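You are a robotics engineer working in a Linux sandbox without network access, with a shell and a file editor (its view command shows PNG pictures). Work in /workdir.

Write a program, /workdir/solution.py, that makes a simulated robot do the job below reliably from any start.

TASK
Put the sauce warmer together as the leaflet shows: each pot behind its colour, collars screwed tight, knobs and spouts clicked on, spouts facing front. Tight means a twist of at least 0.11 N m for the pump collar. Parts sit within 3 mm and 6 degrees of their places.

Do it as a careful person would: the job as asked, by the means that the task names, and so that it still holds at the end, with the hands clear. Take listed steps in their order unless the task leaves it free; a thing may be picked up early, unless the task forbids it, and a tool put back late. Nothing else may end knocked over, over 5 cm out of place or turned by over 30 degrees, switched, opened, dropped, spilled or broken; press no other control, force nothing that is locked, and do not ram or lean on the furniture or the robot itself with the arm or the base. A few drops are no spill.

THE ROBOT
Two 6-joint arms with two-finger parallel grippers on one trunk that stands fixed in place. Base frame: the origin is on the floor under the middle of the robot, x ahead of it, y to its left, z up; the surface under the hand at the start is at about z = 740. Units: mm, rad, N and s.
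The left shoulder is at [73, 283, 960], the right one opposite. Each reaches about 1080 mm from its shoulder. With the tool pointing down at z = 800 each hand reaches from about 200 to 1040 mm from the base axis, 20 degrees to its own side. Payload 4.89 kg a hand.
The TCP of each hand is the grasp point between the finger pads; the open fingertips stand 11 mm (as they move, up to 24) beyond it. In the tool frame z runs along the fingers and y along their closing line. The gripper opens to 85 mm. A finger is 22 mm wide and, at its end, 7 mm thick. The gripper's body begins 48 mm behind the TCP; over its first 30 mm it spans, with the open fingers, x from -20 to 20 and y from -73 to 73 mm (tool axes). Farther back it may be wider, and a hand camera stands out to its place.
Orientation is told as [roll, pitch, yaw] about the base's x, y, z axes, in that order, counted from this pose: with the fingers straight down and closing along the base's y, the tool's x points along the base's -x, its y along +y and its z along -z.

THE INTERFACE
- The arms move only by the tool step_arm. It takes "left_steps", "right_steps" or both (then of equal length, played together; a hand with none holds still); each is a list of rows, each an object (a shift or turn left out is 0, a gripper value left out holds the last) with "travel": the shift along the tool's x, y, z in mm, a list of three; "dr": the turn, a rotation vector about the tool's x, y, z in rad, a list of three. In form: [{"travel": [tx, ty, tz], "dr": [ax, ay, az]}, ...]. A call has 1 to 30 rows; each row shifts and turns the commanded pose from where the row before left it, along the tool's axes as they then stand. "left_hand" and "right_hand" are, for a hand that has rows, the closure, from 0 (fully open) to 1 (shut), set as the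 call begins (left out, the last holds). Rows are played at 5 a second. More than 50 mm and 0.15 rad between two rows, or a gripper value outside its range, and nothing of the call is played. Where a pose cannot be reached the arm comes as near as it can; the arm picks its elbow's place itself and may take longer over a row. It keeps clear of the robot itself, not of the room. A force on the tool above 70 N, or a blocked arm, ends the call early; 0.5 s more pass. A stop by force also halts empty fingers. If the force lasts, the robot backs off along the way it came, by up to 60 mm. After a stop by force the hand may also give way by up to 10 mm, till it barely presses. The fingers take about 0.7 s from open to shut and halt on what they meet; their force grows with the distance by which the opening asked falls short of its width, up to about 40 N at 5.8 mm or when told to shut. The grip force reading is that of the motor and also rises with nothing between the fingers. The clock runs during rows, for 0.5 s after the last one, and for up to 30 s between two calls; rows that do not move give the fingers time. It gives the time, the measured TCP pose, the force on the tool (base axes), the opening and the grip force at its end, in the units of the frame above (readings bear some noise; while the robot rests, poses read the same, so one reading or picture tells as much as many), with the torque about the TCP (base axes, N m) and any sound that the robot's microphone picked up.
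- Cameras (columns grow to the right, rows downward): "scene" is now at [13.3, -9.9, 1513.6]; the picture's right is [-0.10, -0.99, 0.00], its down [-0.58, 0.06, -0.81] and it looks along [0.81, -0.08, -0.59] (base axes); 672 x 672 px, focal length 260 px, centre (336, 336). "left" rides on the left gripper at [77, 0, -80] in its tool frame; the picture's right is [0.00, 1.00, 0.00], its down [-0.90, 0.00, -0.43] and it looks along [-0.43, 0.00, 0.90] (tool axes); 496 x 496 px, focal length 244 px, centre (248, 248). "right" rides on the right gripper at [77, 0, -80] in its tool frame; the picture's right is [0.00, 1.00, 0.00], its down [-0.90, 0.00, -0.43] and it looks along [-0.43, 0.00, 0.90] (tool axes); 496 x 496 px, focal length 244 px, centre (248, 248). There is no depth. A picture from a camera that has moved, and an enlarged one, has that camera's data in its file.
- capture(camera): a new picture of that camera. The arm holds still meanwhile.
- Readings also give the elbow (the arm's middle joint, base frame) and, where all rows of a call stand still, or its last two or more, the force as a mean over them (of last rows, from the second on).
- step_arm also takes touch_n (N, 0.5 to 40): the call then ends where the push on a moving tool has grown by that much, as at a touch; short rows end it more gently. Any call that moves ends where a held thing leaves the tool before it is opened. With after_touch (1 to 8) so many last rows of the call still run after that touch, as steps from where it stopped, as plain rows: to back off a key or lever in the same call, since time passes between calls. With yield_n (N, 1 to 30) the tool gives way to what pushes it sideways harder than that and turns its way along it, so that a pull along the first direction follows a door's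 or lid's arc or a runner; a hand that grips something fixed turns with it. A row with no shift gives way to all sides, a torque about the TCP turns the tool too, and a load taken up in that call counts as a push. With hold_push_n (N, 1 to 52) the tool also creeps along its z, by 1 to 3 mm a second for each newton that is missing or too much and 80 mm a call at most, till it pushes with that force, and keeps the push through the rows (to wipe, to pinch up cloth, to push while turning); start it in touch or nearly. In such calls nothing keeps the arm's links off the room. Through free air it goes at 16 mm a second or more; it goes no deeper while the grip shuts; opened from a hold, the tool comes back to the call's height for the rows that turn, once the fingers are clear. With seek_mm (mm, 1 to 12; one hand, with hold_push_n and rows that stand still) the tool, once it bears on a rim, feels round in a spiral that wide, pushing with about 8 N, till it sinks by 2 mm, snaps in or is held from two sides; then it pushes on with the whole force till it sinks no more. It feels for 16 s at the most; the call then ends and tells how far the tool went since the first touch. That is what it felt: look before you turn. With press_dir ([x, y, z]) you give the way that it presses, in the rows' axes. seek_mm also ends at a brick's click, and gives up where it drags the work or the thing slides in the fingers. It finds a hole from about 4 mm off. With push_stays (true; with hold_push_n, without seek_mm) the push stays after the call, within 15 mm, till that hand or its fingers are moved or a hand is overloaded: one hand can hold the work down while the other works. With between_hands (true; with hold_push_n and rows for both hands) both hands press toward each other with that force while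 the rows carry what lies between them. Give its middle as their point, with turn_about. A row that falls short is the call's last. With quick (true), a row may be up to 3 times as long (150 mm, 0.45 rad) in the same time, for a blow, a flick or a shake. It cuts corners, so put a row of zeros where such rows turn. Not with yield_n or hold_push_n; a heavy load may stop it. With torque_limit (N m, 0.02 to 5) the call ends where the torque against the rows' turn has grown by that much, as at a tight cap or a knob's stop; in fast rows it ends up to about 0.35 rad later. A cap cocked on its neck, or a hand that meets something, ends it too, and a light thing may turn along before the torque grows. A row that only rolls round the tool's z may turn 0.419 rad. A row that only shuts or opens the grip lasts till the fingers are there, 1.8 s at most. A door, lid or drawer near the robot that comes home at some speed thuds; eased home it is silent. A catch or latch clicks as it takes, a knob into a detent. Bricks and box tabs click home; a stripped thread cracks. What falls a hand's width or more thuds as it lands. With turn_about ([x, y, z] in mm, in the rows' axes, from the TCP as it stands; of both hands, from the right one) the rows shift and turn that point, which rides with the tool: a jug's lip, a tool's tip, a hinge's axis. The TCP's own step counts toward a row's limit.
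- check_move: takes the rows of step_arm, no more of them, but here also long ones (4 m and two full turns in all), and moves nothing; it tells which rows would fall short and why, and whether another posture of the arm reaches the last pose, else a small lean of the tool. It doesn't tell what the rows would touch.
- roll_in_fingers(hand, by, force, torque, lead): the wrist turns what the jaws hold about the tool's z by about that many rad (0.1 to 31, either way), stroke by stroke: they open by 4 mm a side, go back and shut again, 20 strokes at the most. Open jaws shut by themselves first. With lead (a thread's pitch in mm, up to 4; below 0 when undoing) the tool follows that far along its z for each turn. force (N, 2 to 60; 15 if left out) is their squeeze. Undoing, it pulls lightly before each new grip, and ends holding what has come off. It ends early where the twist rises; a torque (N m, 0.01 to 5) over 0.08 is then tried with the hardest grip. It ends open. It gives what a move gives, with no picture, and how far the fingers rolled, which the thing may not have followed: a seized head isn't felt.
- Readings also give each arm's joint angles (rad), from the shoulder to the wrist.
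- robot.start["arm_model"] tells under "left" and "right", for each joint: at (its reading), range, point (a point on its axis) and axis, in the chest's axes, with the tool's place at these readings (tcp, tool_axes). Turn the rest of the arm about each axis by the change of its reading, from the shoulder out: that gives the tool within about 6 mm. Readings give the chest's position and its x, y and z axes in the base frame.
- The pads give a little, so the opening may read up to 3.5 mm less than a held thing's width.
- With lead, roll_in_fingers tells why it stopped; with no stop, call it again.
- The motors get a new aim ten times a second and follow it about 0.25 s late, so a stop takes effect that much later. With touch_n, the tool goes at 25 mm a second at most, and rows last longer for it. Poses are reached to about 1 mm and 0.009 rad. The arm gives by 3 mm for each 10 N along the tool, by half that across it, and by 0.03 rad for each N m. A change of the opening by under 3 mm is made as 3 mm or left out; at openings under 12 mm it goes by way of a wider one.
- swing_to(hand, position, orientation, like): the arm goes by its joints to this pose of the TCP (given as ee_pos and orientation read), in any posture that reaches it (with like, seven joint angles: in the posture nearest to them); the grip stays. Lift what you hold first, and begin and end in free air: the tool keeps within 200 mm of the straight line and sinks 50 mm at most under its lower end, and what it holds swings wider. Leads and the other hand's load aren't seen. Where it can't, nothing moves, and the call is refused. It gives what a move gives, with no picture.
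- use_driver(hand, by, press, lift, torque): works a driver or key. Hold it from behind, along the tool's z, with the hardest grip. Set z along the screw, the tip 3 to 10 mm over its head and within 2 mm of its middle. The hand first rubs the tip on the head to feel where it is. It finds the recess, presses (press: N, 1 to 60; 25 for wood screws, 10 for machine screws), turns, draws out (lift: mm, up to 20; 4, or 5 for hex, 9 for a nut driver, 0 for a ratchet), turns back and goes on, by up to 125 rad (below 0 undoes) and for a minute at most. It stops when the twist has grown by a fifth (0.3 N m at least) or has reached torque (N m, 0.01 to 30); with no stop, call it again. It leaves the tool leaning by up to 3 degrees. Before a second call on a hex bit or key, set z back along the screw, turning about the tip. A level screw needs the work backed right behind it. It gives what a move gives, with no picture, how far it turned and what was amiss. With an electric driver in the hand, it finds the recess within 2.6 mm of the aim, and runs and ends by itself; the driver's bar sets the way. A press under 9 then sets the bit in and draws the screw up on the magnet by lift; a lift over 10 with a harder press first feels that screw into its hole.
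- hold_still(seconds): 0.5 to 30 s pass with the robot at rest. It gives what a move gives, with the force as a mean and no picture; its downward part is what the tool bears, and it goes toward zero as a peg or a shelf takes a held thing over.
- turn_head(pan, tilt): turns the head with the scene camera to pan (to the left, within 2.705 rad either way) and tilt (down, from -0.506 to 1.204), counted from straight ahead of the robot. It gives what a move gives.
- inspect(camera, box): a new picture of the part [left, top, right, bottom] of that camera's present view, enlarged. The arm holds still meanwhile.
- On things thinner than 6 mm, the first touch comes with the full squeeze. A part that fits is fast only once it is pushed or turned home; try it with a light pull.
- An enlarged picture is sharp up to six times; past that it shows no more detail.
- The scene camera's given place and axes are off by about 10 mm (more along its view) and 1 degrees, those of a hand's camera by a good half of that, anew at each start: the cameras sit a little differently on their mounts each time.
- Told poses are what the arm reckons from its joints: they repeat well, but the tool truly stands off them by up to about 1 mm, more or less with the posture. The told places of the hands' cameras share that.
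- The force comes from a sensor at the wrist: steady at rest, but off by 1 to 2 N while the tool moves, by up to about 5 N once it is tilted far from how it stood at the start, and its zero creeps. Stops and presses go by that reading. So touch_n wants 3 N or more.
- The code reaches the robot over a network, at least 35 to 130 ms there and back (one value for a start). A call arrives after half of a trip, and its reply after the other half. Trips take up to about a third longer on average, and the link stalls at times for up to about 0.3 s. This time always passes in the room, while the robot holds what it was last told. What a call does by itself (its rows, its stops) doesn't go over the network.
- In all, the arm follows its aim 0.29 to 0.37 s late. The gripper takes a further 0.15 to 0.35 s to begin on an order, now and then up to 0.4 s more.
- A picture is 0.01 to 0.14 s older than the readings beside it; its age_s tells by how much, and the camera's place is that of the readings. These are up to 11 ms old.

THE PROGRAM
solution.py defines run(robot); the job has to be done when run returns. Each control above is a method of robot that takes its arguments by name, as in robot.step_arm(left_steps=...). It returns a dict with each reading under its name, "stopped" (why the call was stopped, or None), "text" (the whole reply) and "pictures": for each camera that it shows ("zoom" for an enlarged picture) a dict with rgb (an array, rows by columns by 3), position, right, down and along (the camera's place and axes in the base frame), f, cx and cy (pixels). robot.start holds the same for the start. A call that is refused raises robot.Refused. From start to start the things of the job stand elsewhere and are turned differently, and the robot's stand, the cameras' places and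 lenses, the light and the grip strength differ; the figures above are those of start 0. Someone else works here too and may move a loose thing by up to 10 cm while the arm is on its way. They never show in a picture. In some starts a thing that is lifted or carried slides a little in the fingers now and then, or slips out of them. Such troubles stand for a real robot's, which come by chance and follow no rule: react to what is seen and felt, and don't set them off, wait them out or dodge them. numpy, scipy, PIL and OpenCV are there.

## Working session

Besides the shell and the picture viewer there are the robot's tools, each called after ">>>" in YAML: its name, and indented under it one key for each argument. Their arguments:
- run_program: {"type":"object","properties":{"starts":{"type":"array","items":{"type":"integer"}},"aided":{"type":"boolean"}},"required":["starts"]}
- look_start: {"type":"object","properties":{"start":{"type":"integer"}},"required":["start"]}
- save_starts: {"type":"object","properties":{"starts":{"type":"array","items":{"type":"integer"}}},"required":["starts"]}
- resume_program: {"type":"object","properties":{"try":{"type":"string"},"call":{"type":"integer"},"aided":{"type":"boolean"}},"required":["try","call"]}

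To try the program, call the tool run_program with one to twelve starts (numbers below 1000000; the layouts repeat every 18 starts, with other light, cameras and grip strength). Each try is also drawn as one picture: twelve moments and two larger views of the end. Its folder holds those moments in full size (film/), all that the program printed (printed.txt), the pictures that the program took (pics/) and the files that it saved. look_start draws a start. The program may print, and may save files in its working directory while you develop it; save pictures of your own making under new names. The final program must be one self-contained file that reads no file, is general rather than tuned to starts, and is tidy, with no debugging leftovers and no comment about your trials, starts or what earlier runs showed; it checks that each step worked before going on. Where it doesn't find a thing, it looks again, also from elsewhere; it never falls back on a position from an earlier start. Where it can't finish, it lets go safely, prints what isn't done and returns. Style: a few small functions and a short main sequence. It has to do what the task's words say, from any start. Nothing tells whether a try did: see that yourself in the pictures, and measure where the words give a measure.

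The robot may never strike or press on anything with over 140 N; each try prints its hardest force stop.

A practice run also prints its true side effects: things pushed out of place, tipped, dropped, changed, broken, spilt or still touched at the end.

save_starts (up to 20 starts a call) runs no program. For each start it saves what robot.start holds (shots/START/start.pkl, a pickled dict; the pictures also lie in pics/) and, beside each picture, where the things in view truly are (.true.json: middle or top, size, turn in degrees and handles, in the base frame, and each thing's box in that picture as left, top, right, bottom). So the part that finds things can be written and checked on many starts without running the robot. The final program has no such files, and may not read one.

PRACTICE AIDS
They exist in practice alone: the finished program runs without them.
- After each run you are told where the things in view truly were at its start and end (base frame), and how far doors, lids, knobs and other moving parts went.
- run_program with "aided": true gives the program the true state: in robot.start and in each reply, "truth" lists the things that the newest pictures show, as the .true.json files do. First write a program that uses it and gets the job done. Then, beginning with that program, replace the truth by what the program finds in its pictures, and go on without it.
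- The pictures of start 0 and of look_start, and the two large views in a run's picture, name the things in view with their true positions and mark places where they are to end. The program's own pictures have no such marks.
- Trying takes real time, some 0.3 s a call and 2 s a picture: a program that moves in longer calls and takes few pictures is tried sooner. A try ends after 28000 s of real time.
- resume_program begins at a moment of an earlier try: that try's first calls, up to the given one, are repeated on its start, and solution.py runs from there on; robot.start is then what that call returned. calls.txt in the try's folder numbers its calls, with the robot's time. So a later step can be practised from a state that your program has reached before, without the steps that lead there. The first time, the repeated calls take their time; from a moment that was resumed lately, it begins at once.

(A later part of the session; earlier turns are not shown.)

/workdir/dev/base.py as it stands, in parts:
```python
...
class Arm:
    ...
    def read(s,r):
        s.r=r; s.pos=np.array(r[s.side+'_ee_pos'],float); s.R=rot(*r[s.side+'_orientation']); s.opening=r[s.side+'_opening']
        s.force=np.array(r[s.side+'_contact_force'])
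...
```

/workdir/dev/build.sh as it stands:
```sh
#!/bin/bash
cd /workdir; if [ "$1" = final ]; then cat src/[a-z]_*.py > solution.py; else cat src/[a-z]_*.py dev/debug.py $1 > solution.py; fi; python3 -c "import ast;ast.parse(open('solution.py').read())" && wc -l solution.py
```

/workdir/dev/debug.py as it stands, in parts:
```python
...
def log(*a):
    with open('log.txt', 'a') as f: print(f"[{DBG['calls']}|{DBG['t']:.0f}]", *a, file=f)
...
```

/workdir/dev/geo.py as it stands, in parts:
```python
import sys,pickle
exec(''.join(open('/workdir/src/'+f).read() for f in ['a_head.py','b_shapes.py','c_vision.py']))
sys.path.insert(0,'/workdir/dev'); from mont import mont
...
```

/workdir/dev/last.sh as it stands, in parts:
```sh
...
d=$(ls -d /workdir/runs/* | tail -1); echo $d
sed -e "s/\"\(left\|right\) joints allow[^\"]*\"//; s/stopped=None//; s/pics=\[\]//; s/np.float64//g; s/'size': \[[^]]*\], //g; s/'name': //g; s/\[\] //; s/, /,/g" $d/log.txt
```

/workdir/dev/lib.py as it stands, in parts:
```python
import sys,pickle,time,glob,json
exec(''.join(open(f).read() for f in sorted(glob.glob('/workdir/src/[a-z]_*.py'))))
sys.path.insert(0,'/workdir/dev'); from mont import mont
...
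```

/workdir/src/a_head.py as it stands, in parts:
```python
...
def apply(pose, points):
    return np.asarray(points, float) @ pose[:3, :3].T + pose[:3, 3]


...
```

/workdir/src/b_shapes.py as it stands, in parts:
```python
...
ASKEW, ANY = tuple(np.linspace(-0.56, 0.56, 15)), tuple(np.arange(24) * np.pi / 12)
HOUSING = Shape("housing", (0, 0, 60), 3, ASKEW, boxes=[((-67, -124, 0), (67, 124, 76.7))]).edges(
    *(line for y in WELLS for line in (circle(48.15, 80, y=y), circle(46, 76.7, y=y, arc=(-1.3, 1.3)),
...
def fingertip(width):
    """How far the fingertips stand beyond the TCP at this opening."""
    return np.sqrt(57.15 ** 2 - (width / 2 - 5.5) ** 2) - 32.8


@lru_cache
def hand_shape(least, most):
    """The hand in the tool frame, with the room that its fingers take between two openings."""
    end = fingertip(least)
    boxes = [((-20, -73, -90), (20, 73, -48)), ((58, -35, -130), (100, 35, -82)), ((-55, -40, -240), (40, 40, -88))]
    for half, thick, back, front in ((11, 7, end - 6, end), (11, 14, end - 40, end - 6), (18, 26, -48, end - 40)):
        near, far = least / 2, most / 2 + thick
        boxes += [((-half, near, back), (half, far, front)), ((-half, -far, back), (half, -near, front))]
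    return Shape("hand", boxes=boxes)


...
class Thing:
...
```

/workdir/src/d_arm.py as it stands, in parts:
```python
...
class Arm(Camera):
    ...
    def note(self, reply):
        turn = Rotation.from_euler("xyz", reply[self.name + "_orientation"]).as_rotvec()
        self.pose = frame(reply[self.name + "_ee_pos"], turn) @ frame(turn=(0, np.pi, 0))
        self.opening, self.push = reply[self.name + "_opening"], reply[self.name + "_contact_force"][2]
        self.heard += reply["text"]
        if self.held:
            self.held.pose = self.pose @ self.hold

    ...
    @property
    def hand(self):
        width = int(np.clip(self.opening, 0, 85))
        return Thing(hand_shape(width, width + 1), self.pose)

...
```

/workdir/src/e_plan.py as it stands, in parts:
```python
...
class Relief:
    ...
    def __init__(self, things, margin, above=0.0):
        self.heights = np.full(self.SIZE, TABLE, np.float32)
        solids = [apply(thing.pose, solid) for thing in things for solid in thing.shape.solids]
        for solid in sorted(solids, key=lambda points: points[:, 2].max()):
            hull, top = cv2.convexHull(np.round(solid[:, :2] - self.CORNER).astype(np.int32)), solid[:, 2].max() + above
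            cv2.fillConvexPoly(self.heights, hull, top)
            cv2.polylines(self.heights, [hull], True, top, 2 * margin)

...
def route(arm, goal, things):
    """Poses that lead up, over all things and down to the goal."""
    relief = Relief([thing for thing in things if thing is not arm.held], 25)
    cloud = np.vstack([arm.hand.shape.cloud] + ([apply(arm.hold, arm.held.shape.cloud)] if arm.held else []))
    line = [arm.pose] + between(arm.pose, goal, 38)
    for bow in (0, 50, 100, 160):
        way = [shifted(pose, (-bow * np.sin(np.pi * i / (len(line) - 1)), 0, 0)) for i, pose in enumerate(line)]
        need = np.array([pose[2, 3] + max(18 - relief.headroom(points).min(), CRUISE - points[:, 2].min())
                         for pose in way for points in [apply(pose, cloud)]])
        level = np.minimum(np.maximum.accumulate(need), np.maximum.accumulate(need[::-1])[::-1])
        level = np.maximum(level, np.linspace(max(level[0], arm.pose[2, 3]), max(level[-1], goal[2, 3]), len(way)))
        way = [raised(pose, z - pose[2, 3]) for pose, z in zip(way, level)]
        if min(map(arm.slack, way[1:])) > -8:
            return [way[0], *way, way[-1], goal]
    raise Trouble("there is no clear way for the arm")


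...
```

View /workdir/dev/m.png

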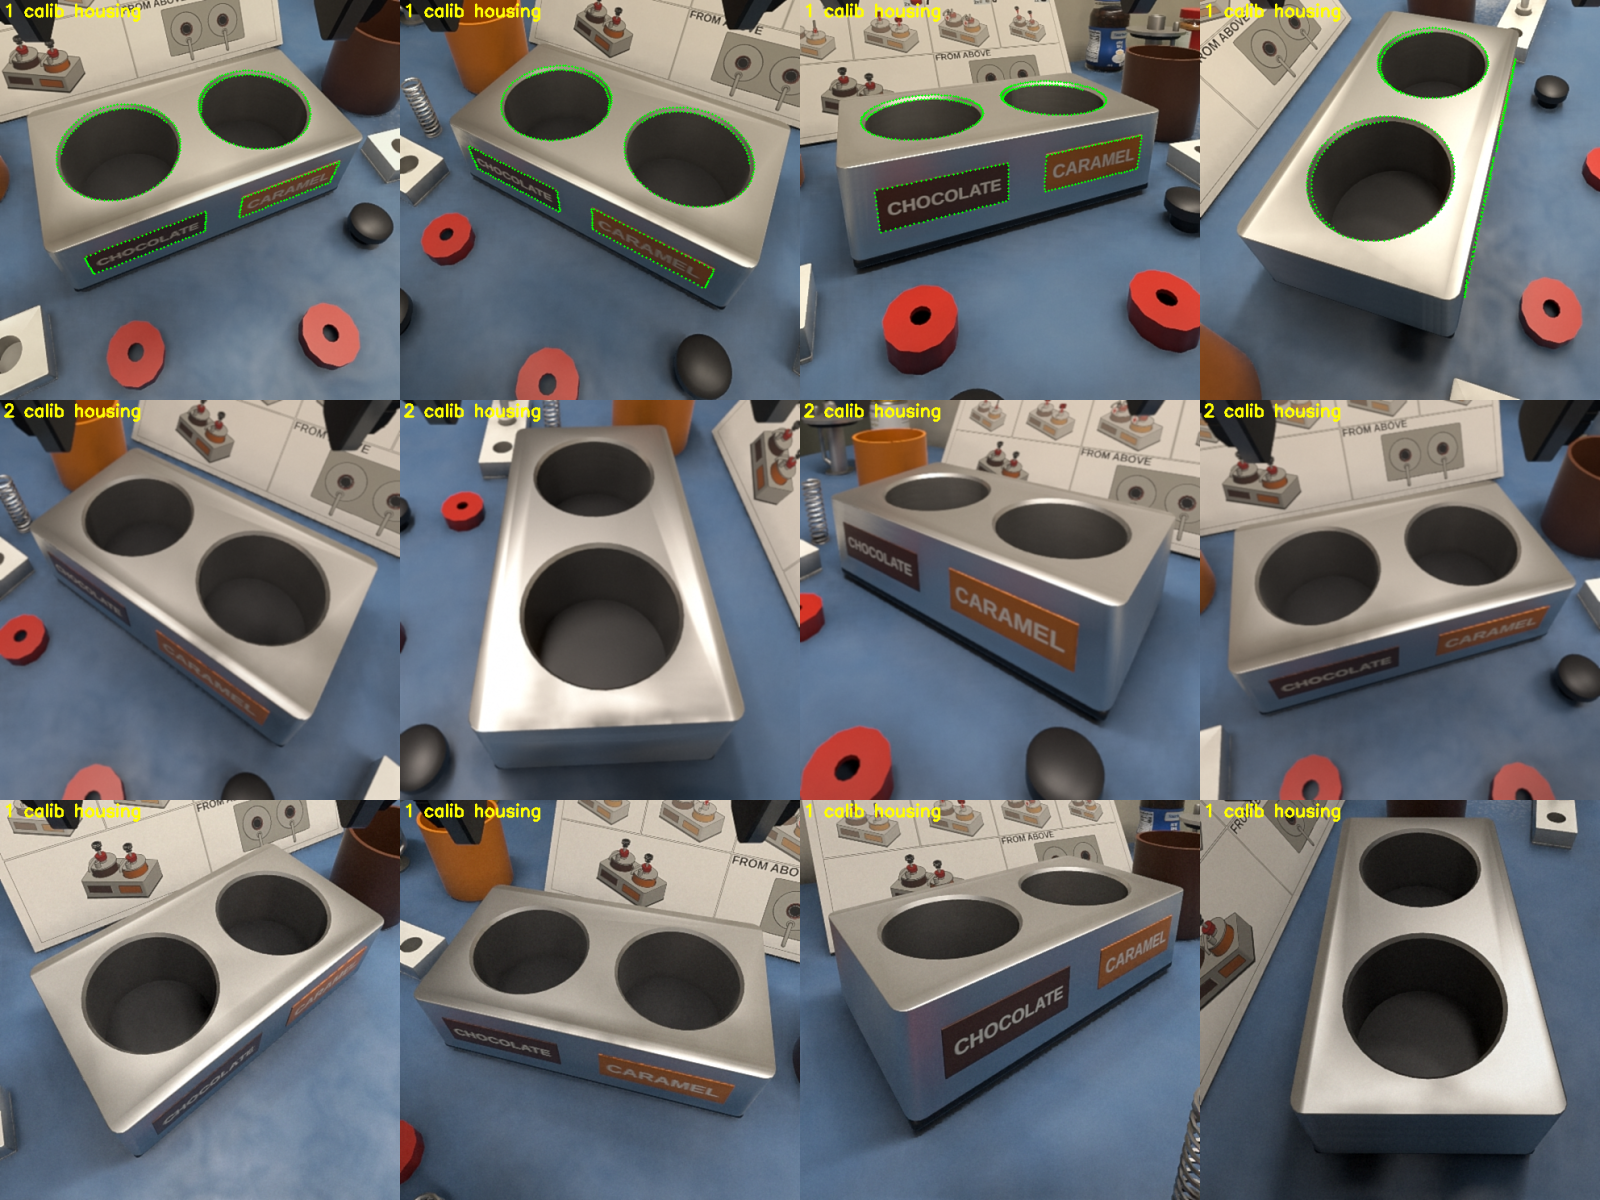

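```bash
cd /workdir && python3 - <<'E'
def sub(f,a,b):
    s=open('/workdir/src/'+f).read(); assert a in s,(f,a); open('/workdir/src/'+f,'w').write(s.replace(a,b))
sub('b_shapes.py','''def hand_shape(least, most):
    """The hand in the tool frame, with the room that its fingers take between two openings."""
    end = fingertip(least)
    boxes = [((-20, -73, -90), (20, 73, -48)), ((58, -35, -130), (100, 35, -82)), ((-55, -40, -240), (40, 40, -88))]
''','''def hand_shape(least, most, whole=True):
    """The hand, or its fingers alone, in the tool frame, with the room taken between two openings."""
    end = fingertip(least)
    boxes = [((-20, -73, -90), (20, 73, -48)), ((58, -35, -130), (100, 35, -82)), ((-55, -40, -240), (40, 40, -88))] * whole
''')
sub('b_shapes.py','((-67, -124, 0), (67, 124, 76.7))','((-68.6, -124, 0), (68, 124, 76.7))')
sub('d_arm.py','''    def hand(self):
        width = int(np.clip(self.opening, 0, 85))
        return Thing(hand_shape(width, width + 1), self.pose)''','''    def fingers(self):
        return Thing(hand_shape(self.opening, self.opening + 1, False), self.pose)''')
sub('d_arm.py','''self.opening, self.push = reply[self.name + "_opening"], reply''','''self.opening, self.push = int(reply[self.name + "_opening"]), reply''')
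sub('e_plan.py','''    cloud = np.vstack([arm.hand.shape.cloud] + ([apply(arm.hold, arm.held.shape.cloud)] if arm.held else []))
''','''    cloud = hand_shape(arm.opening, arm.opening).cloud
    if arm.held:
        cloud = np.vstack([cloud, apply(arm.hold, arm.held.shape.cloud)])
''')
for f in ('f_survey.py','g_work.py'): sub(f,'arm.hand','arm.fingers')
E
cat > dev/ed.py <<'E'
def sub(f,a,b):
    p=f if f.startswith('/') else '/workdir/src/'+f
    s=open(p).read(); assert a in s,(f,a); open(p,'w').write(s.replace(a,b))
E
dev/build.sh
```

```text
1129 solution.py
```

>>> run_program:
  starts: [0,9]
  aided: true

```text
start 0: the program ran to its end; ended at 305 s after 147 calls; force stops 0; side effects: none; picture: runs/013_start0/film.png
truly, at the start (base frame, mm): sauce warmer housing middle [811.0, 67.0, 780.0], turned -93.0 degrees; brown sauce pot middle [838.0, -174.0, 790.0], turned -8.0 degrees; pump body middle [955.0, 479.0, 801.0], turned -169.0 degrees; pump spring middle [782.0, 273.0, 775.0], turned 81.0 degrees; plunger middle [729.0, 293.0, 786.0], turned -93.0 degrees; orange sauce pot middle [895.0, 273.0, 790.0], turned -92.0 degrees; pump body middle [987.0, -325.0, 801.0], turned -73.0 degrees; pump spring middle [825.0, -324.0, 775.0], turned 171.0 degrees; plunger middle [732.0, -180.0, 786.0], turned -100.0 degrees; pump collar middle [692.0, 165.0, 748.0], turned -90.0 degrees; spout middle [706.0, 346.0, 785.0], turned -93.0 degrees; pump knob middle [628.0, 160.0, 753.0], turned -137.0 degrees; pump collar middle [644.0, 38.0, 748.0], turned -68.0 degrees; spout middle [698.0, -227.0, 785.0], turned -100.0 degrees; pump knob middle [695.0, -46.0, 753.0], turned -79.0 degrees; draining block middle [732.0, -180.0,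 768.0], turned -100.0 degrees
truly, at the end (base frame, mm): sauce warmer housing middle [811.0, 67.0, 780.0], turned -93.0 degrees; brown sauce pot middle [815.0, 126.0, 802.0], turned 4.0 degrees; pump body middle [815.0, 127.0, 819.0], turned 2.0 degrees; pump spring middle [782.0, 273.0, 775.0], turned 81.0 degrees; plunger middle [729.0, 293.0, 786.0], turned -93.0 degrees; orange sauce pot middle [808.0, 8.0, 802.0], turned -109.0 degrees; pump body middle [808.0, 9.0, 819.0], turned 175.0 degrees; pump spring middle [825.0, -324.0, 775.0], turned 171.0 degrees; plunger middle [732.0, -180.0, 786.0], turned -100.0 degrees; pump collar middle [692.0, 165.0, 748.0], turned -90.0 degrees; spout middle [706.0, 346.0, 785.0], turned -93.0 degrees; pump knob middle [628.0, 160.0, 753.0], turned -137.0 degrees; pump collar middle [644.0, 38.0, 748.0], turned -68.0 degrees; spout middle [698.0, -227.0, 785.0], turned -100.0 degrees; pump knob middle [695.0, -46.0, 753.0], turned -79.0 degrees
the fingers met something beside the pump body.
the fingers met something beside the pump body.
the fingers met something beside the pump body.
the fingers met something beside the pump body.
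Not done: the fingers met something beside the pump body.

start 9: the program ran to its end; ended at 1051 s after 536 calls; force stops 0; side effects: none; picture: runs/013_start9/film.png
truly, at the start (base frame, mm): sauce warmer housing middle [876.0, 48.0, 780.0], turned -76.0 degrees; brown sauce pot middle [916.0, -160.0, 790.0], turned -93.0 degrees; pump body middle [946.0, 426.0, 801.0], turned 91.0 degrees; pump spring middle [698.0, 53.0, 775.0], turned 171.0 degrees; plunger middle [840.0, 304.0, 786.0], turned -87.0 degrees; orange sauce pot middle [978.0, 291.0, 790.0], turned -84.0 degrees; pump body middle [993.0, -316.0, 801.0], turned 87.0 degrees; pump spring middle [735.0, -409.0, 775.0], turned 117.0 degrees; plunger middle [770.0, -242.0, 786.0], turned -89.0 degrees; pump collar middle [705.0, 124.0, 748.0], turned -180.0 degrees; spout middle [812.0, 354.0, 785.0], turned -87.0 degrees; pump knob middle [684.0, 189.0, 753.0], turned -134.0 degrees; pump collar middle [702.0, -53.0, 748.0], turned -72.0 degrees; spout middle [745.0, -294.0, 785.0], turned -89.0 degrees; pump knob middle [694.0, -139.0, 753.0], turned -95.0 degrees; draining block middle [840.0, 304.0, 768.0], turned -87.0 degrees
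truly, at the end (base frame, mm): sauce warmer housing middle [876.0, 48.0, 780.0], turned -76.0 degrees; brown sauce pot middle [862.0, 105.0, 802.0], turned -76.0 degrees; pump body middle [862.0, 104.0, 819.0], turned -76.0 degrees; pump spring middle [863.0, 105.0, 797.0], turned 157.0 degrees; plunger middle [862.0, 104.0, 874.0], turned -92.0 degrees; orange sauce pot middle [892.0, -10.0, 802.0], turned -94.0 degrees; pump body middle [893.0, -10.0, 819.0], turned -76.0 degrees; plunger middle [892.0, -10.0, 874.0], turned -61.0 degrees; pump collar middle [862.0, 104.0, 876.0], turned -157.0 degrees; spout middle [804.0, 88.0, 878.0], turned -73.0 degrees; pump knob middle [862.0, 104.0, 918.0], turned -137.0 degrees; pump collar middle [893.0, -10.0, 876.0], turned -71.0 degrees; spout middle [835.0, -24.0, 878.0], turned -77.0 degrees; pump knob middle [892.0, -10.0, 918.0], turned -81.0 degrees
```

```bash
cd /workdir && grep -v '    \. ' runs/013_start0/log.txt | cut -c1-170 | sed 's/np.float32//g' | head -60
```

```text
[2|1] > survey 
[13|29] calib 1 (811.5,66.8,739.7 y-3.4 l0.0) q0.99  | T d(0.5,-0.2,-0.3) y-3 l0
[22|51] calib 2 (811.1,67.3,740.3 y-3.1 l0.0) q0.96  | T d(0.1,0.3,0.3) y-3 l0
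[24|57] calib 3 (811.1,67.3,740.3 y-3.1 l0.0) q0.99  | T d(0.1,0.3,0.3) y-3 l0
[32|57] sights [4, 5, 6, 7, 8, 9, 10, 11]
[32|57] gather pot (894.2,274.0,740.0 y0.0 l0.0) (839.1,-173.1,740.0 y-0.0 l0.0) [0.87, 0.8, 0.34, 0.33]
[32|57] gather pump body (987.8,-323.8,740.0 y152.2 l0.0) (953.3,479.6,740.0 y-167.8 l0.0) [0.69, 0.63, 0.18, 0.17]
[32|57] gather draining block (728.2,292.7,740.0 y-2.8 l0.0) (732.8,-179.5,740.0 y-9.6 l0.0) [0.7, 0.64, 0.63, 0.42]
[32|57] gather collar (691.8,164.9,740.0 y0.0 l0.0) (644.4,37.8,740.0 y-0.0 l0.0) [0.91, 0.89, 0.4, 0.33]
[32|57] gather knob (695.2,-45.7,740.0 y0.0 l0.0) (627.4,159.5,740.0 y0.0 l0.0) [0.84, 0.77, 0.32, 0.25]
[32|57] gather plunger (728.1,292.8,744.0 y-2.8 l0.0) (733.0,-179.5,744.0 y-9.6 l0.0) [0.77, 0.76]
[32|57] gather spout (724.3,-230.9,764.0 y-9.6 l0.0) (730.5,344.9,764.0 y-2.6 l0.0) [0.71, 0.71]
[32|57] gather spring (781.4,273.5,740.0 y0.0 l0.0) (827.3,-324.0,740.0 y-0.0 l0.0) [0.63, 0.6, 0.35, 0.21]
[32|57] > install pot left
[32|57] > pick_up right cost 0.4 tilt 0.38 yaw 0.26 spin 0.26 (839.1,-173.1,740.0 y-0.0 l0.0)
[35|90]   refit pot 12 (838.3,-173.4,740.3 y0.0 l0.1) moved [-0.76 -0.25  0.3 ] q0.97  | T d(0.2,0.6,0.3) y82 l0
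[37|91]   refit pot 13 (838.4,-173.1,740.3 y-0.0 l0.1) moved [ 0.04  0.25 -0.03] q0.97  | T d(0.3,0.9,0.3) y82 l0
[43|103]   see_held pot 14 (815.4,129.1,856.7 y11.6 l1.7) moved [-0.93  2.09  0.68] q0.89  | T d(-0.1,0.7,1.7) y94 l2
[45|103]   refit housing 15 (811.1,67.2,740.4 y-3.1 l0.0) moved [-0.01 -0.12  0.04] q0.98  | T d(0.1,0.2,0.4) y-3 l0
[52|117]   refit pot 16 (814.0,126.4,752.3 y11.9 l0.1) moved [-0.4  -0.71 -0.07] q0.98  | T d(-0.1,0.3,0.3) y94 l0
[52|117] > install pot right
[52|117] > pick_up left cost 0.1 tilt 0.00 yaw -0.52 spin -0.26 (894.2,274.0,740.0 y0.0 l0.0)
[56|130]   refit pot 17 (894.4,273.6,739.9 y0.0 l0.2) moved [ 0.19 -0.39 -0.07] q1.00  | T d(-0.4,0.7,-0.1) y-2 l0
[58|132]   refit pot 18 (894.5,273.5,739.7 y0.0 l0.2) moved [ 0.04 -0.11 -0.19] q1.00  | T d(-0.4,0.6,-0.3) y-2 l0
[64|143]   see_held pot 19 (807.7,6.6,855.1 y-17.7 l0.0) moved [ 0.12 -0.4  -0.2 ] q0.88  | T d(-0.3,0.6,0.1) y-19 l0
[66|143]   refit housing 20 (811.2,67.1,740.3 y-3.3 l0.1) moved [ 0.05 -0.11 -0.08] q0.85  | T d(0.2,0.1,0.3) y-3 l0
[74|158]   refit pot 21 (807.6,7.3,751.9 y-18.3 l0.1) moved [-0.18  0.01 -0.55] q1.00  | T d(-0.4,0.3,-0.1) y-20 l0
[74|158] > install pump body left
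[74|158] > pick_up left cost 1.7 tilt 0.38 yaw 1.26 spin 0.00 (953.3,479.6,740.0 y-167.8 l0.0)
[77|166]   refit pump body 22 (954.4,479.0,739.6 y-165.6 l0.1) moved [ 1.08 -0.64 -0.42] q0.83  | T d(-0.6,0.0,-0.4) y-79 l0
[79|167]   refit pump body 23 (954.7,479.0,739.6 y-168.8 l0.0) moved [ 0.29  0.08 -0.02] q0.83  | T d(-0.3,0.0,-0.4) y-79 l0
[86|183]   see_held pump body 24 (812.9,127.1,888.7 y-6.3 l0.4) moved [0.13 0.13 0.01] q0.94  | T d(0.5,0.3,-0.3) y87 l0
[87|183]   refit pot 25 (814.7,126.5,752.0 y11.9 l0.1) moved [ 0.75  0.13 -0.35] q0.98  | T d(0.7,0.4,-0.0) y94 l0
[95|199]   refit pump body 26 (814.6,127.1,757.6 y-6.2 l0.1) moved [ 0.02  0.85 -0.39] q0.85  | T d(-0.4,0.2,-0.4) y90 l0
[95|199] > stroke pump body by 0.05 
[98|205]   refit pump body 27 (814.5,127.5,757.5 y-7.6 l0.1) moved [-0.16  0.35 -0.11] q0.84  | T d(-0.5,0.5,-0.5) y90 l0
[104|214]   refit pump body 28 (815.4,126.8,757.5 y-3.2 l0.0) moved [ 0.92 -0.68  0.09] q0.83  | T d(0.4,-0.2,-0.5) y92 l0
[104|214] > install pump body right
[104|214] > pick_up right cost 3.8 tilt 0.62 yaw 1.09 spin 0.79 (987.8,-323.8,740.0 y152.2 l0.0)
[108|226]   refit pump body 29 (987.1,-325.7,740.4 y151.9 l0.1) moved [-0.62 -1.81  0.39] q0.81  | T d(-0.0,-0.6,0.4) y17 l0
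[110|228]   refit pump body 30 (987.0,-325.6,740.1 y154.3 l0.2) moved [-0.14  0.01 -0.31] q0.79  | T d(-0.2,-0.6,0.1) y17 l0
[116|240]   see_held pump body 31 (808.1,7.7,886.1 y41.7 l0.0) moved [-0.01 -0.62 -0.23] q0.78  | T d(0.1,0.8,0.1) y-96 l0
[117|240]   refit pot 32 (807.1,8.2,751.8 y-18.3 l0.1) moved [-0.46  0.89 -0.05] q0.96  | T d(-0.8,1.2,-0.2) y-20 l0
[125|256]   refit pump body 33 (807.3,8.9,758.2 y41.9 l0.1) moved [0.05 0.76 0.39] q0.88  | T d(-0.7,1.0,0.2) y-95 l0
[125|256] > stroke pump body by -0.79 
[129|269]   refit pump body 34 (807.6,8.5,757.6 y41.1 l0.1) moved [ 0.31 -0.43 -0.58] q0.86  | T d(-0.3,0.6,-0.4) y-95 l0
[130|272] !!! TROUBLE the fingers met something beside the pump body
[130|272] > stroke pump body by -0.77 
[133|275]   refit pump body 35 (807.7,8.7,757.5 y40.4 l0.0) moved [ 0.12  0.16 -0.13] q0.85  | T d(-0.3,0.7,-0.5) y-95 l0
[134|279] !!! TROUBLE the fingers met something beside the pump body
[134|279] > stroke pump body by -0.76 
[137|282]   refit pump body 36 (807.7,8.5,757.4 y39.6 l0.1) moved [-0.03 -0.12 -0.09] q0.86  | T d(-0.3,0.6,-0.6) y-95 l0
[138|286] !!! TROUBLE the fingers met something beside the pump body
[138|286] > stroke pump body by -0.75 
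[141|289]   refit pump body 37 (807.5,8.7,757.7 y38.8 l0.0) moved [-0.15  0.13  0.33] q0.86  | T d(-0.4,0.7,-0.3) y-95 l0
[142|293] !!! TROUBLE the fingers met something beside the pump body
[147|305] END
```

```bash
cd /workdir && grep -v '    \. ' runs/013_start9/log.txt | sed -e 's/moved \[[^]]*\] //' -e 's/^\[[0-9]*|[0-9]*\] *//' -e 's/refit //' -e 's/pump //' -e 's/  | T / T/' | awk '/install spring left/{p=1} p' | awk '/stroke collar by -5/{n++} !(n>2 && n<9)' | head -105
```

```text
> install spring left
> pick_up left cost 0.1 tilt 0.12 yaw -0.52 spin 0.00 (697.5,51.8,740.0 y-0.0 l0.0)
spring 38 (698.1,53.0,739.8 y-0.0 l0.1) q0.80 Td(0.1,-0.0,-0.2) y-99 l0
spring 39 (698.4,52.8,739.6 y0.0 l0.0) q0.79 Td(0.4,-0.1,-0.4) y-99 l0
see_held spring 40 (862.6,106.3,914.9 y14.3 l0.9) q0.86 Td(1.2,-0.3,-1.1) y-84 l0
body 41 (862.5,106.1,758.6 y14.0 l0.1) q0.96 Td(0.4,0.1,0.6) y14 l0
> install spring right
> pick_up right cost 0.4 tilt 0.38 yaw -0.00 spin 0.26 (736.4,-409.3,740.0 y-0.0 l0.0)
spring 42 (734.0,-408.9,739.8 y-0.0 l0.0) q0.80 Td(-1.0,0.1,-0.2) y-153 l0
spring 43 (735.1,-408.7,739.3 y-0.0 l0.1) q0.79 Td(0.0,0.3,-0.7) y-153 l0
see_held spring 44 (891.1,-10.6,915.3 y28.9 l0.2) q0.89 Td(1.0,0.4,-1.7) y-124 l0
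body 45 (891.5,-11.0,757.6 y13.8 l0.0) q0.90 Td(-0.5,-0.1,-0.4) y14 l0
> install plunger left
> pick_up left cost 0.1 tilt 0.12 yaw -0.21 spin -0.26 (839.0,303.7,744.0 y2.9 l0.0)
plunger 46 (840.7,304.4,744.1 y2.9 l0.1) q0.92 Td(0.7,0.4,0.1) y3 l0
plunger 47 (840.6,304.4,744.2 y2.9 l0.1) q0.96 Td(0.6,0.4,0.2) y3 l0
see_held plunger 48 (862.2,106.4,915.5 y-0.9 l0.9) q0.81 Td(0.4,1.1,0.5) y-1 l1
body 49 (862.1,106.5,758.6 y13.9 l0.1) q0.95 Td(0.0,0.5,0.6) y14 l0
plunger 50 (860.6,106.8,832.6 y-0.9 l0.0) q0.98 Td(-0.4,0.8,0.6) y-1 l0
> install plunger right
> pick_up right cost 0.4 tilt 0.38 yaw 0.01 spin 0.26 (771.3,-242.6,744.0 y0.6 l0.0)
plunger 51 (769.9,-242.5,743.9 y0.6 l0.1) q0.91 Td(-0.2,-0.4,-0.1) y1 l0
plunger 52 (769.9,-242.2,743.6 y0.6 l0.1) q0.93 Td(-0.2,-0.2,-0.4) y1 l0
see_held plunger 53 (894.9,-9.4,911.7 y29.1 l2.7) q0.72 Td(1.2,0.6,-2.3) y29 l0
body 54 (891.0,-11.2,757.5 y13.9 l0.0) q0.93 Td(0.0,-0.3,-0.5) y14 l0
plunger 55 (888.6,-12.4,831.5 y29.1 l0.0) q1.00 Td(-0.4,-0.4,-0.5) y30 l0
> install collar left
> pick_up left cost 0.1 tilt 0.12 yaw -0.52 spin 0.00 (704.8,123.2,740.0 y0.0 l0.0)
collar 56 (705.9,124.2,740.3 y0.0 l0.0) q0.87 Td(0.9,0.2,0.3) y-90 l0
collar 57 (705.6,124.3,740.6 y-0.0 l0.1) q0.93 Td(0.6,0.3,0.6) y-90 l0
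see_held collar 58 (861.4,108.7,953.3 y14.4 l0.4) q0.92 Td(0.3,0.7,1.3) y-75 l0
body 59 (861.7,106.4,758.7 y14.0 l0.1) q0.96 Td(0.7,0.4,0.7) y14 l0
plunger 60 (860.9,106.7,832.6 y-0.9 l0.0) q0.95 Td(-0.1,0.7,0.6) y-1 l0
collar 61 (861.8,106.9,874.9 y14.1 l0.0) q0.80 Td(0.8,-0.1,0.9) y-75 l0
> stroke collar by -5.00 0.085
body 62 (861.2,106.4,758.7 y13.6 l0.1) q0.89 Td(0.2,-0.6,0.7) y14 l0
collar 63 (861.4,106.2,875.0 y14.1 l0.0) q0.90 Td(0.4,-0.8,1.0) y-75 l0
body 64 (861.5,105.0,758.6 y12.6 l0.0) q0.88 Td(0.6,-0.9,0.6) y13 l0
collar 65 (862.2,105.5,874.6 y14.1 l0.0) q0.75 Td(1.2,-0.5,1.6) y-2 l0
> stroke collar by -5.00 0.085
body 66 (861.0,105.3,758.7 y12.3 l0.0) q0.91 Td(0.1,-0.7,0.7) y13 l0
collar 67 (861.4,104.9,874.2 y14.1 l0.0) q0.82 Td(0.4,-1.1,1.2) y-2 l0
body 68 (860.2,104.4,758.9 y11.7 l0.1) q0.87 Td(0.3,-0.5,0.9) y12 l0
collar 69 (861.1,104.8,873.5 y14.1 l0.0) q0.73 Td(1.1,-0.2,2.5) y72 l0
> stroke collar by -5.00 0.085
body 104 (891.5,-11.8,757.8 y12.1 l0.2) q0.91 Td(-0.4,0.0,-0.2) y12 l0
collar 105 (891.5,-12.3,871.6 y-0.9 l0.1) q0.85 Td(-0.5,-0.3,-0.4) y-81 l0
body 106 (891.4,-12.0,757.9 y11.7 l0.1) q0.96 Td(-0.7,0.1,-0.1) y11 l0
collar 107 (891.2,-11.6,871.1 y-0.9 l0.0) q0.90 Td(-0.8,0.4,0.1) y165 l0
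> stroke collar by -5.00 0.085
body 108 (891.8,-11.7,758.0 y11.5 l0.2) q0.92 Td(-0.1,0.1,0.0) y11 l0
collar 109 (891.9,-12.3,871.3 y-0.9 l0.0) q0.88 Td(-0.1,-0.3,0.3) y165 l0
body 110 (891.6,-11.8,757.8 y10.9 l0.1) q0.95 Td(-0.4,0.3,-0.2) y11 l0
collar 111 (891.3,-11.1,870.7 y-0.9 l0.0) q0.87 Td(-0.7,0.9,0.7) y50 l0
> stroke collar by -5.00 0.085
body 112 (892.4,-11.5,757.9 y10.9 l0.1) q0.91 Td(0.4,0.4,-0.1) y11 l0
collar 113 (892.4,-12.3,870.7 y-0.9 l0.0) q0.83 Td(0.4,-0.3,0.7) y50 l0
body 114 (891.9,-11.4,757.8 y10.1 l0.1) q0.95 Td(-1.1,-0.3,-0.2) y10 l0
collar 115 (891.3,-10.8,870.3 y-0.9 l0.1) q0.78 Td(-1.7,0.2,0.3) y-65 l0
> stroke collar by -5.00 0.085
body 116 (892.4,-11.1,757.7 y10.0 l0.1) q0.90 Td(-0.5,-0.2,-0.3) y10 l0
collar 117 (892.5,-11.9,869.9 y-0.9 l0.0) q0.80 Td(-0.5,-0.9,-0.1) y-65 l0
body 118 (892.6,-10.8,757.9 y9.2 l0.1) q0.95 Td(-0.4,0.3,-0.1) y9 l0
collar 119 (892.1,-10.2,869.7 y-0.9 l0.0) q0.83 Td(-0.9,0.8,0.7) y-180 l0
> stroke collar by -5.00 0.085
body 120 (893.0,-10.4,757.9 y9.1 l0.2) q0.90 Td(0.0,0.5,-0.1) y9 l0
collar 121 (893.2,-11.1,869.3 y-0.9 l0.0) q0.85 Td(0.2,-0.1,0.3) y-180 l0
body 122 (892.4,-11.0,757.9 y8.6 l0.1) q0.93 Td(-0.6,0.1,-0.1) y9 l0
collar 123 (892.0,-10.7,868.9 y-0.9 l0.0) q0.87 Td(-1.0,0.3,0.9) y66 l0
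> stroke collar by -5.00 0.085
body 124 (893.2,-10.5,757.9 y8.6 l0.1) q0.91 Td(0.3,0.3,-0.1) y9 l0
collar 125 (893.2,-11.0,868.5 y-0.9 l0.0) q0.89 Td(0.2,0.0,0.5) y66 l0
body 126 (892.4,-10.3,757.8 y15.2 l0.1) q0.92 Td(-0.5,-0.4,-0.2) y15 l0
collar 127 (892.4,-10.5,868.1 y-0.9 l0.0) q0.92 Td(-0.6,-0.5,0.1) y22 l0
> stroke collar by -1.00 0.18
body 128 (892.5,-9.8,757.7 y15.1 l0.2) q0.91 Td(-0.4,-0.1,-0.3) y15 l0
collar 129 (892.4,-10.4,868.0 y-0.9 l0.0) q0.90 Td(-0.6,-0.4,0.0) y22 l0
body 130 (892.6,-10.1,757.9 y16.1 l0.2) q0.93 Td(-0.4,-0.3,-0.1) y16 l0
collar 131 (892.5,-10.7,868.1 y-0.9 l0.0) q0.92 Td(-0.5,-0.7,0.1) y21 l0
> stroke collar by -0.03 
body 132 (892.6,-10.2,757.7 y16.1 l0.2) q0.88 Td(-0.5,-0.4,-0.3) y16 l0
collar 133 (892.2,-10.6,868.2 y-0.9 l0.0) q0.89 Td(-0.8,-0.6,0.2) y21 l0
body 134 (892.5,-10.4,757.8 y14.3 l0.2) q0.87 Td(-0.6,-0.5,-0.2) y14 l0
collar 135 (892.1,-10.7,868.3 y-0.9 l0.0) q0.82 Td(-0.9,-0.7,0.3) y19 l0
> install spout left
> pick_up left cost 0.5 tilt 0.00 yaw 0.05 spin 0.00 (836.3,355.7,764.0 y2.9 l0.0)
spout 136 (838.0,356.4,764.1 y2.6 l0.1) q0.85 Td(0.5,1.2,0.1) y3 l0
spout 137 (837.6,356.5,764.3 y2.5 l0.1) q0.85 Td(0.1,1.3,0.3) y3 l0
see_held spout 138 (829.5,96.7,907.6 y15.1 l0.5) q0.88 Td(0.0,0.2,0.6) y15 l0
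body 139 (862.5,104.7,758.4 y14.6 l0.1) q0.87 Td(0.4,0.7,0.4) y14 l0
spout 140 (829.0,95.9,857.6 y16.3 l0.1) q0.86 Td(0.5,0.8,3.6) y17 l4
> install spout right
> pick_up right cost 0.5 tilt 0.25 yaw 0.28 spin 0.00 (771.9,-294.6,764.0 y0.9 l0.0)
spout 141 (770.6,-294.2,764.0 y0.7 l0.0) q0.85 Td(0.1,-0.5,-0.0) y1 l0
spout 142 (770.0,-294.5,763.9 y0.7 l0.1) q0.83 Td(-0.5,-0.8,-0.1) y1 l0
see_held spout 143 (858.6,-19.1,908.7 y15.6 l1.4) q0.91 Td(0.1,-0.4,-0.3) y15 l2
body 144 (892.5,-10.7,757.8 y14.4 l0.0) q0.76 Td(-0.5,-0.7,-0.2) y14 l0
spout 145 (859.8,-18.5,857.0 y13.3 l0.0) q0.90 Td(0.0,-0.4,0.0) y13 l0
> install knob left
> pick_up left cost 0.2 tilt 0.12 yaw -0.26 spin -0.26 (683.7,187.8,740.0 y0.0 l0.0)
knob 146 (684.9,189.0,740.0 y-0.0 l0.0) q0.98 Td(0.9,-0.0,-0.0) y-44 l0
knob 147 (684.8,189.1,740.2 y-0.0 l0.0) q0.95 Td(0.8,0.1,0.2) y-44 l0
see_held knob 148 (862.0,106.4,951.5 y-1.1 l0.4) q0.93 Td(0.1,0.4,0.5) y-45 l0
body 149 (863.0,104.4,758.5 y14.9 l0.2) q0.95 Td(0.8,0.4,0.5) y14 l0
plunger 150 (861.8,104.9,832.7 y-0.9 l0.0) q0.96 Td(-0.2,0.9,0.7) y0 l0
```

```bash
cd /workdir && cat > dev/lg.sh <<'E'
#!/bin/bash
# lg.sh run from to  : log lines with call numbers in [from,to]
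awk -v a=$2 -v b=$3 '{n=substr($1,2)+0} n>=a && n<=b' /workdir/runs/$1/log.txt | sed -e 's/moved \[[^]]*\] //' -e 's/|[0-9]*\] */] /' -e 's/refit //' -e 's/pump //' -e 's/  | T / T/' -e 's/, /,/g' -e 's/stopped in row \([0-9]*\) ([a-z ]*):/row\1/' -e 's/the torque grew by the amount asked/TORQUE/' | cut -c1-${4:-190}
E
chmod +x dev/lg.sh; grep -n "install\|0.18$" runs/013_start9/log.txt | cut -d: -f2 | tr '\n' ' '; echo; n=$(grep -m1 "0.18$" runs/013_start9/log.txt | sed 's/\[\([0-9]*\).*/\1/'); dev/lg.sh 013_start9 $((n-8)) $((n+10));  n=$(grep -m1 "install spout left" runs/013_start9/log.txt | sed 's/\[\([0-9]*\).*/\1/'); dev/lg.sh 013_start9 $((n+11)) $((n+21)); tail -12 runs/013_start9/log.txt | cut -c1-190
```

```text
[32|60] > install pot left [53|121] > install pot right [74|163] > install pump body left [103|218] > install pump body right [142|293] > install spring left [160|330] > install spring right [178|364] > install plunger left [198|402] > install plunger right [218|439] > install collar left [287|597] > stroke collar by -1.00 0.18 [297|614] > install collar right [426|859] > stroke collar by -1.00 0.18 [445|887] > install spout left [466|928] > install spout right [487|966] > install knob left [508|1005] > install knob right 
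[279] . l 11 [862.5,104.3,943.6] F [-1.6,0.4,1.2] M 0.01 w 54.1 
[280] body 74 (860.6,104.1,758.7 y10.1 l0.1) q0.87 Td(-0.3,0.1,0.7) y10 l0
[280] collar 75 (861.3,103.4,872.0 y14.1 l0.0) q0.65 Td(0.3,-0.6,3.0) y146 l0
[281] . l 17 touch=4 [860.8,103.6,897.7] F [-0.1,-0.8,0.7] M 0.01 w 54.1 
[282] . l 1 hand=1.0 [861.0,103.8,897.8] F [-0.1,-0.4,0.1] M 0.01 w 38.0 
[283] . l 3 hold=8 [861.1,103.8,897.7] F [-1.4,-0.1,8.8] M 0.02 w 38.0 
[284] . l 30 hold=8 torque=0.09 [861.8,104.2,896.6] F [-1.4,0.7,-0.2] M -0.06 w 38.0 row28 TORQUE
[285] . l 1 hand=0.36 [861.8,104.2,896.6] F [-1.2,0.0,-0.3] M -0.02 w 54.1 
[286] . l 4 [861.7,104.0,946.5] F [0.0,-0.1,-0.1] M 0.0 w 54.1 
[287] body 76 (862.3,103.4,758.6 y14.3 l0.2) q0.87 Td(0.3,-0.4,0.6) y14 l0
[287] collar 77 (862.1,104.9,871.3 y14.1 l0.0) q0.55 Td(0.1,0.9,3.3) y-64 l0
[287] > stroke collar by -1.00 0.18
[288] . l 1 hand=0.36 [861.6,104.0,946.3] F [0.3,-0.3,-0.1] M 0.01 w 54.1 
[289] . l 17 [859.7,104.5,939.8] F [0.0,-0.1,0.5] M 0.01 w 54.1 
[290] body 78 (862.0,104.2,758.4 y14.4 l0.1) q0.94 Td(-0.0,0.3,0.4) y14 l0
[290] collar 79 (860.6,104.3,870.7 y14.1 l0.0) q0.70 Td(-1.4,0.3,2.7) y-64 l0
[291] . l 17 touch=4 [858.0,104.1,893.9] F [-0.3,-0.3,1.2] M 0.01 w 54.1 
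[292] . l 1 hand=1.0 [858.0,104.0,894.0] F [0.3,-0.1,1.3] M 0.0 w 38.9 
[293] . l 3 hold=17 [858.2,104.0,893.8] F [-2.6,-0.6,15.4] M 0.01 w 38.9 
[294] . l 30 hold=17 torque=0.18 [858.5,104.4,893.2] F [-1.2,-0.4,1.3] M -0.04 w 38.9 row3 TORQUE
[295] . l 1 hand=0.36 [858.5,104.4,893.2] F [-1.0,-0.1,0.3] M 0.0 w 54.1 
[296] . l 4 [858.7,104.3,943.4] F [-0.7,-0.3,-0.2] M 0.0 w 53.5 
[297] body 80 (862.5,104.4,758.5 y14.1 l0.2) q0.95 Td(0.4,0.4,0.5) y14 l0
[297] collar 81 (861.2,104.6,870.3 y14.1 l0.1) q0.72 Td(-0.8,0.6,2.3) y-67 l0
[297] > install collar right
[297] > pick_up right cost 0.4 tilt 0.38 yaw 0.52 spin -0.26 (702.4,-53.3,740.0 y-0.0 l0.0)
[456] . l 15 [829.7,96.4,936.7] F [-0.9,0.4,0.3] M 0.0 w 18.2 
[457] see_held spout 138 (829.5,96.7,907.6 y15.1 l0.5) q0.88 Td(0.0,0.2,0.6) y15 l0
[458] body 139 (862.5,104.7,758.4 y14.6 l0.1) q0.87 Td(0.4,0.7,0.4) y14 l0
[459] . l 3 [829.4,96.4,913.9] F [-1.1,0.2,-0.1] M 0.0 w 18.2 
[460] . l 2 [829.4,95.3,906.8] F [-1.5,-1.2,-0.1] M 0.01 w 18.2 
[461] . l 9 touch=4 [829.3,95.5,888.1] F [-2.1,-0.3,1.0] M -0.01 w 18.2 row9 TOUCH
[462] . l 13 touch=25 [830.0,95.6,881.3] F [-2.1,0.6,19.3] M 0.02 w 18.2 
[463] . l 4 [829.9,95.5,881.7] F [-1.5,-0.1,4.4] M 0.0 w 18.2 
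[464] . l 1 hand=0.6 [830.0,95.5,881.8] F [-1.1,-0.1,0.2] M 0.0 w 34.0 
[465] . l 5 [829.5,95.4,939.3] F [-1.1,-0.3,-0.2] M -0.01 w 34.0 
[466] spout 140 (829.0,95.9,857.6 y16.3 l0.1) q0.86 Td(0.5,0.8,3.6) y17 l4
[466] > install spout right
[466] > pick_up right cost 0.5 tilt 0.25 yaw 0.28 spin 0.00 (771.9,-294.6,764.0 y0.9 l0.0)
[527|1031]   refit pump body 158 (893.5,-9.9,758.4 y13.3 l0.2) moved [-0.52  0.17 -0.13] q0.94  | T d(0.3,0.2,0.4) y14 l0
[527|1031]   refit plunger 159 (893.3,-10.4,831.5 y29.1 l0.0) moved [-2.57  1.49 -0.01] q0.91  | T d(1.3,-0.4,-0.5) y30 l0
[528|1033]    . l 3 [885.2, -5.6, 960.3] F [-1.2, -0.1, 0.9] M 0.05 w 33.7 
[529|1034]    . l 2 [885.4, -6.3, 953.3] F [-0.7, -0.3, 0.5] M 0.04 w 33.7 
[530|1036]    . l 8 touch=4 [885.4, -6.0, 938.3] F [-0.5, 0.0, 1.2] M 0.03 w 33.7 stopped in row 8 (left hand): TOUCH
[531|1040]    . l 14 touch=25 [886.8, -6.2, 935.9] F [-0.8, -0.3, 23.3] M 0.04 w 33.7 heard: snap
[532|1041]    . l 4 [886.7, -6.4, 936.4] F [0.6, 0.3, 8.0] M 0.02 w 33.7 
[533|1043]    . l 1 hand=0.39 [886.6, -6.3, 935.8] F [-0.9, -0.7, 0.2] M 0.06 w 52.5 
[534|1045]    . l 5 [886.6, -6.5, 991.2] F [-0.7, -0.5, 0.1] M 0.04 w 52.5 
[535|1045]   refit knob 160 (892.8,-10.3,905.2 y14.1 l0.0) moved [-0.51  0.05  0.72] q0.99  | T d(0.8,-0.3,0.2) y9 l0
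[536|1051]    . l 26 [379.5, 599.3, 1058.9] F [-1.2, -0.6, 0.6] M 0.0 w 52.5 
[536|1051] END
```

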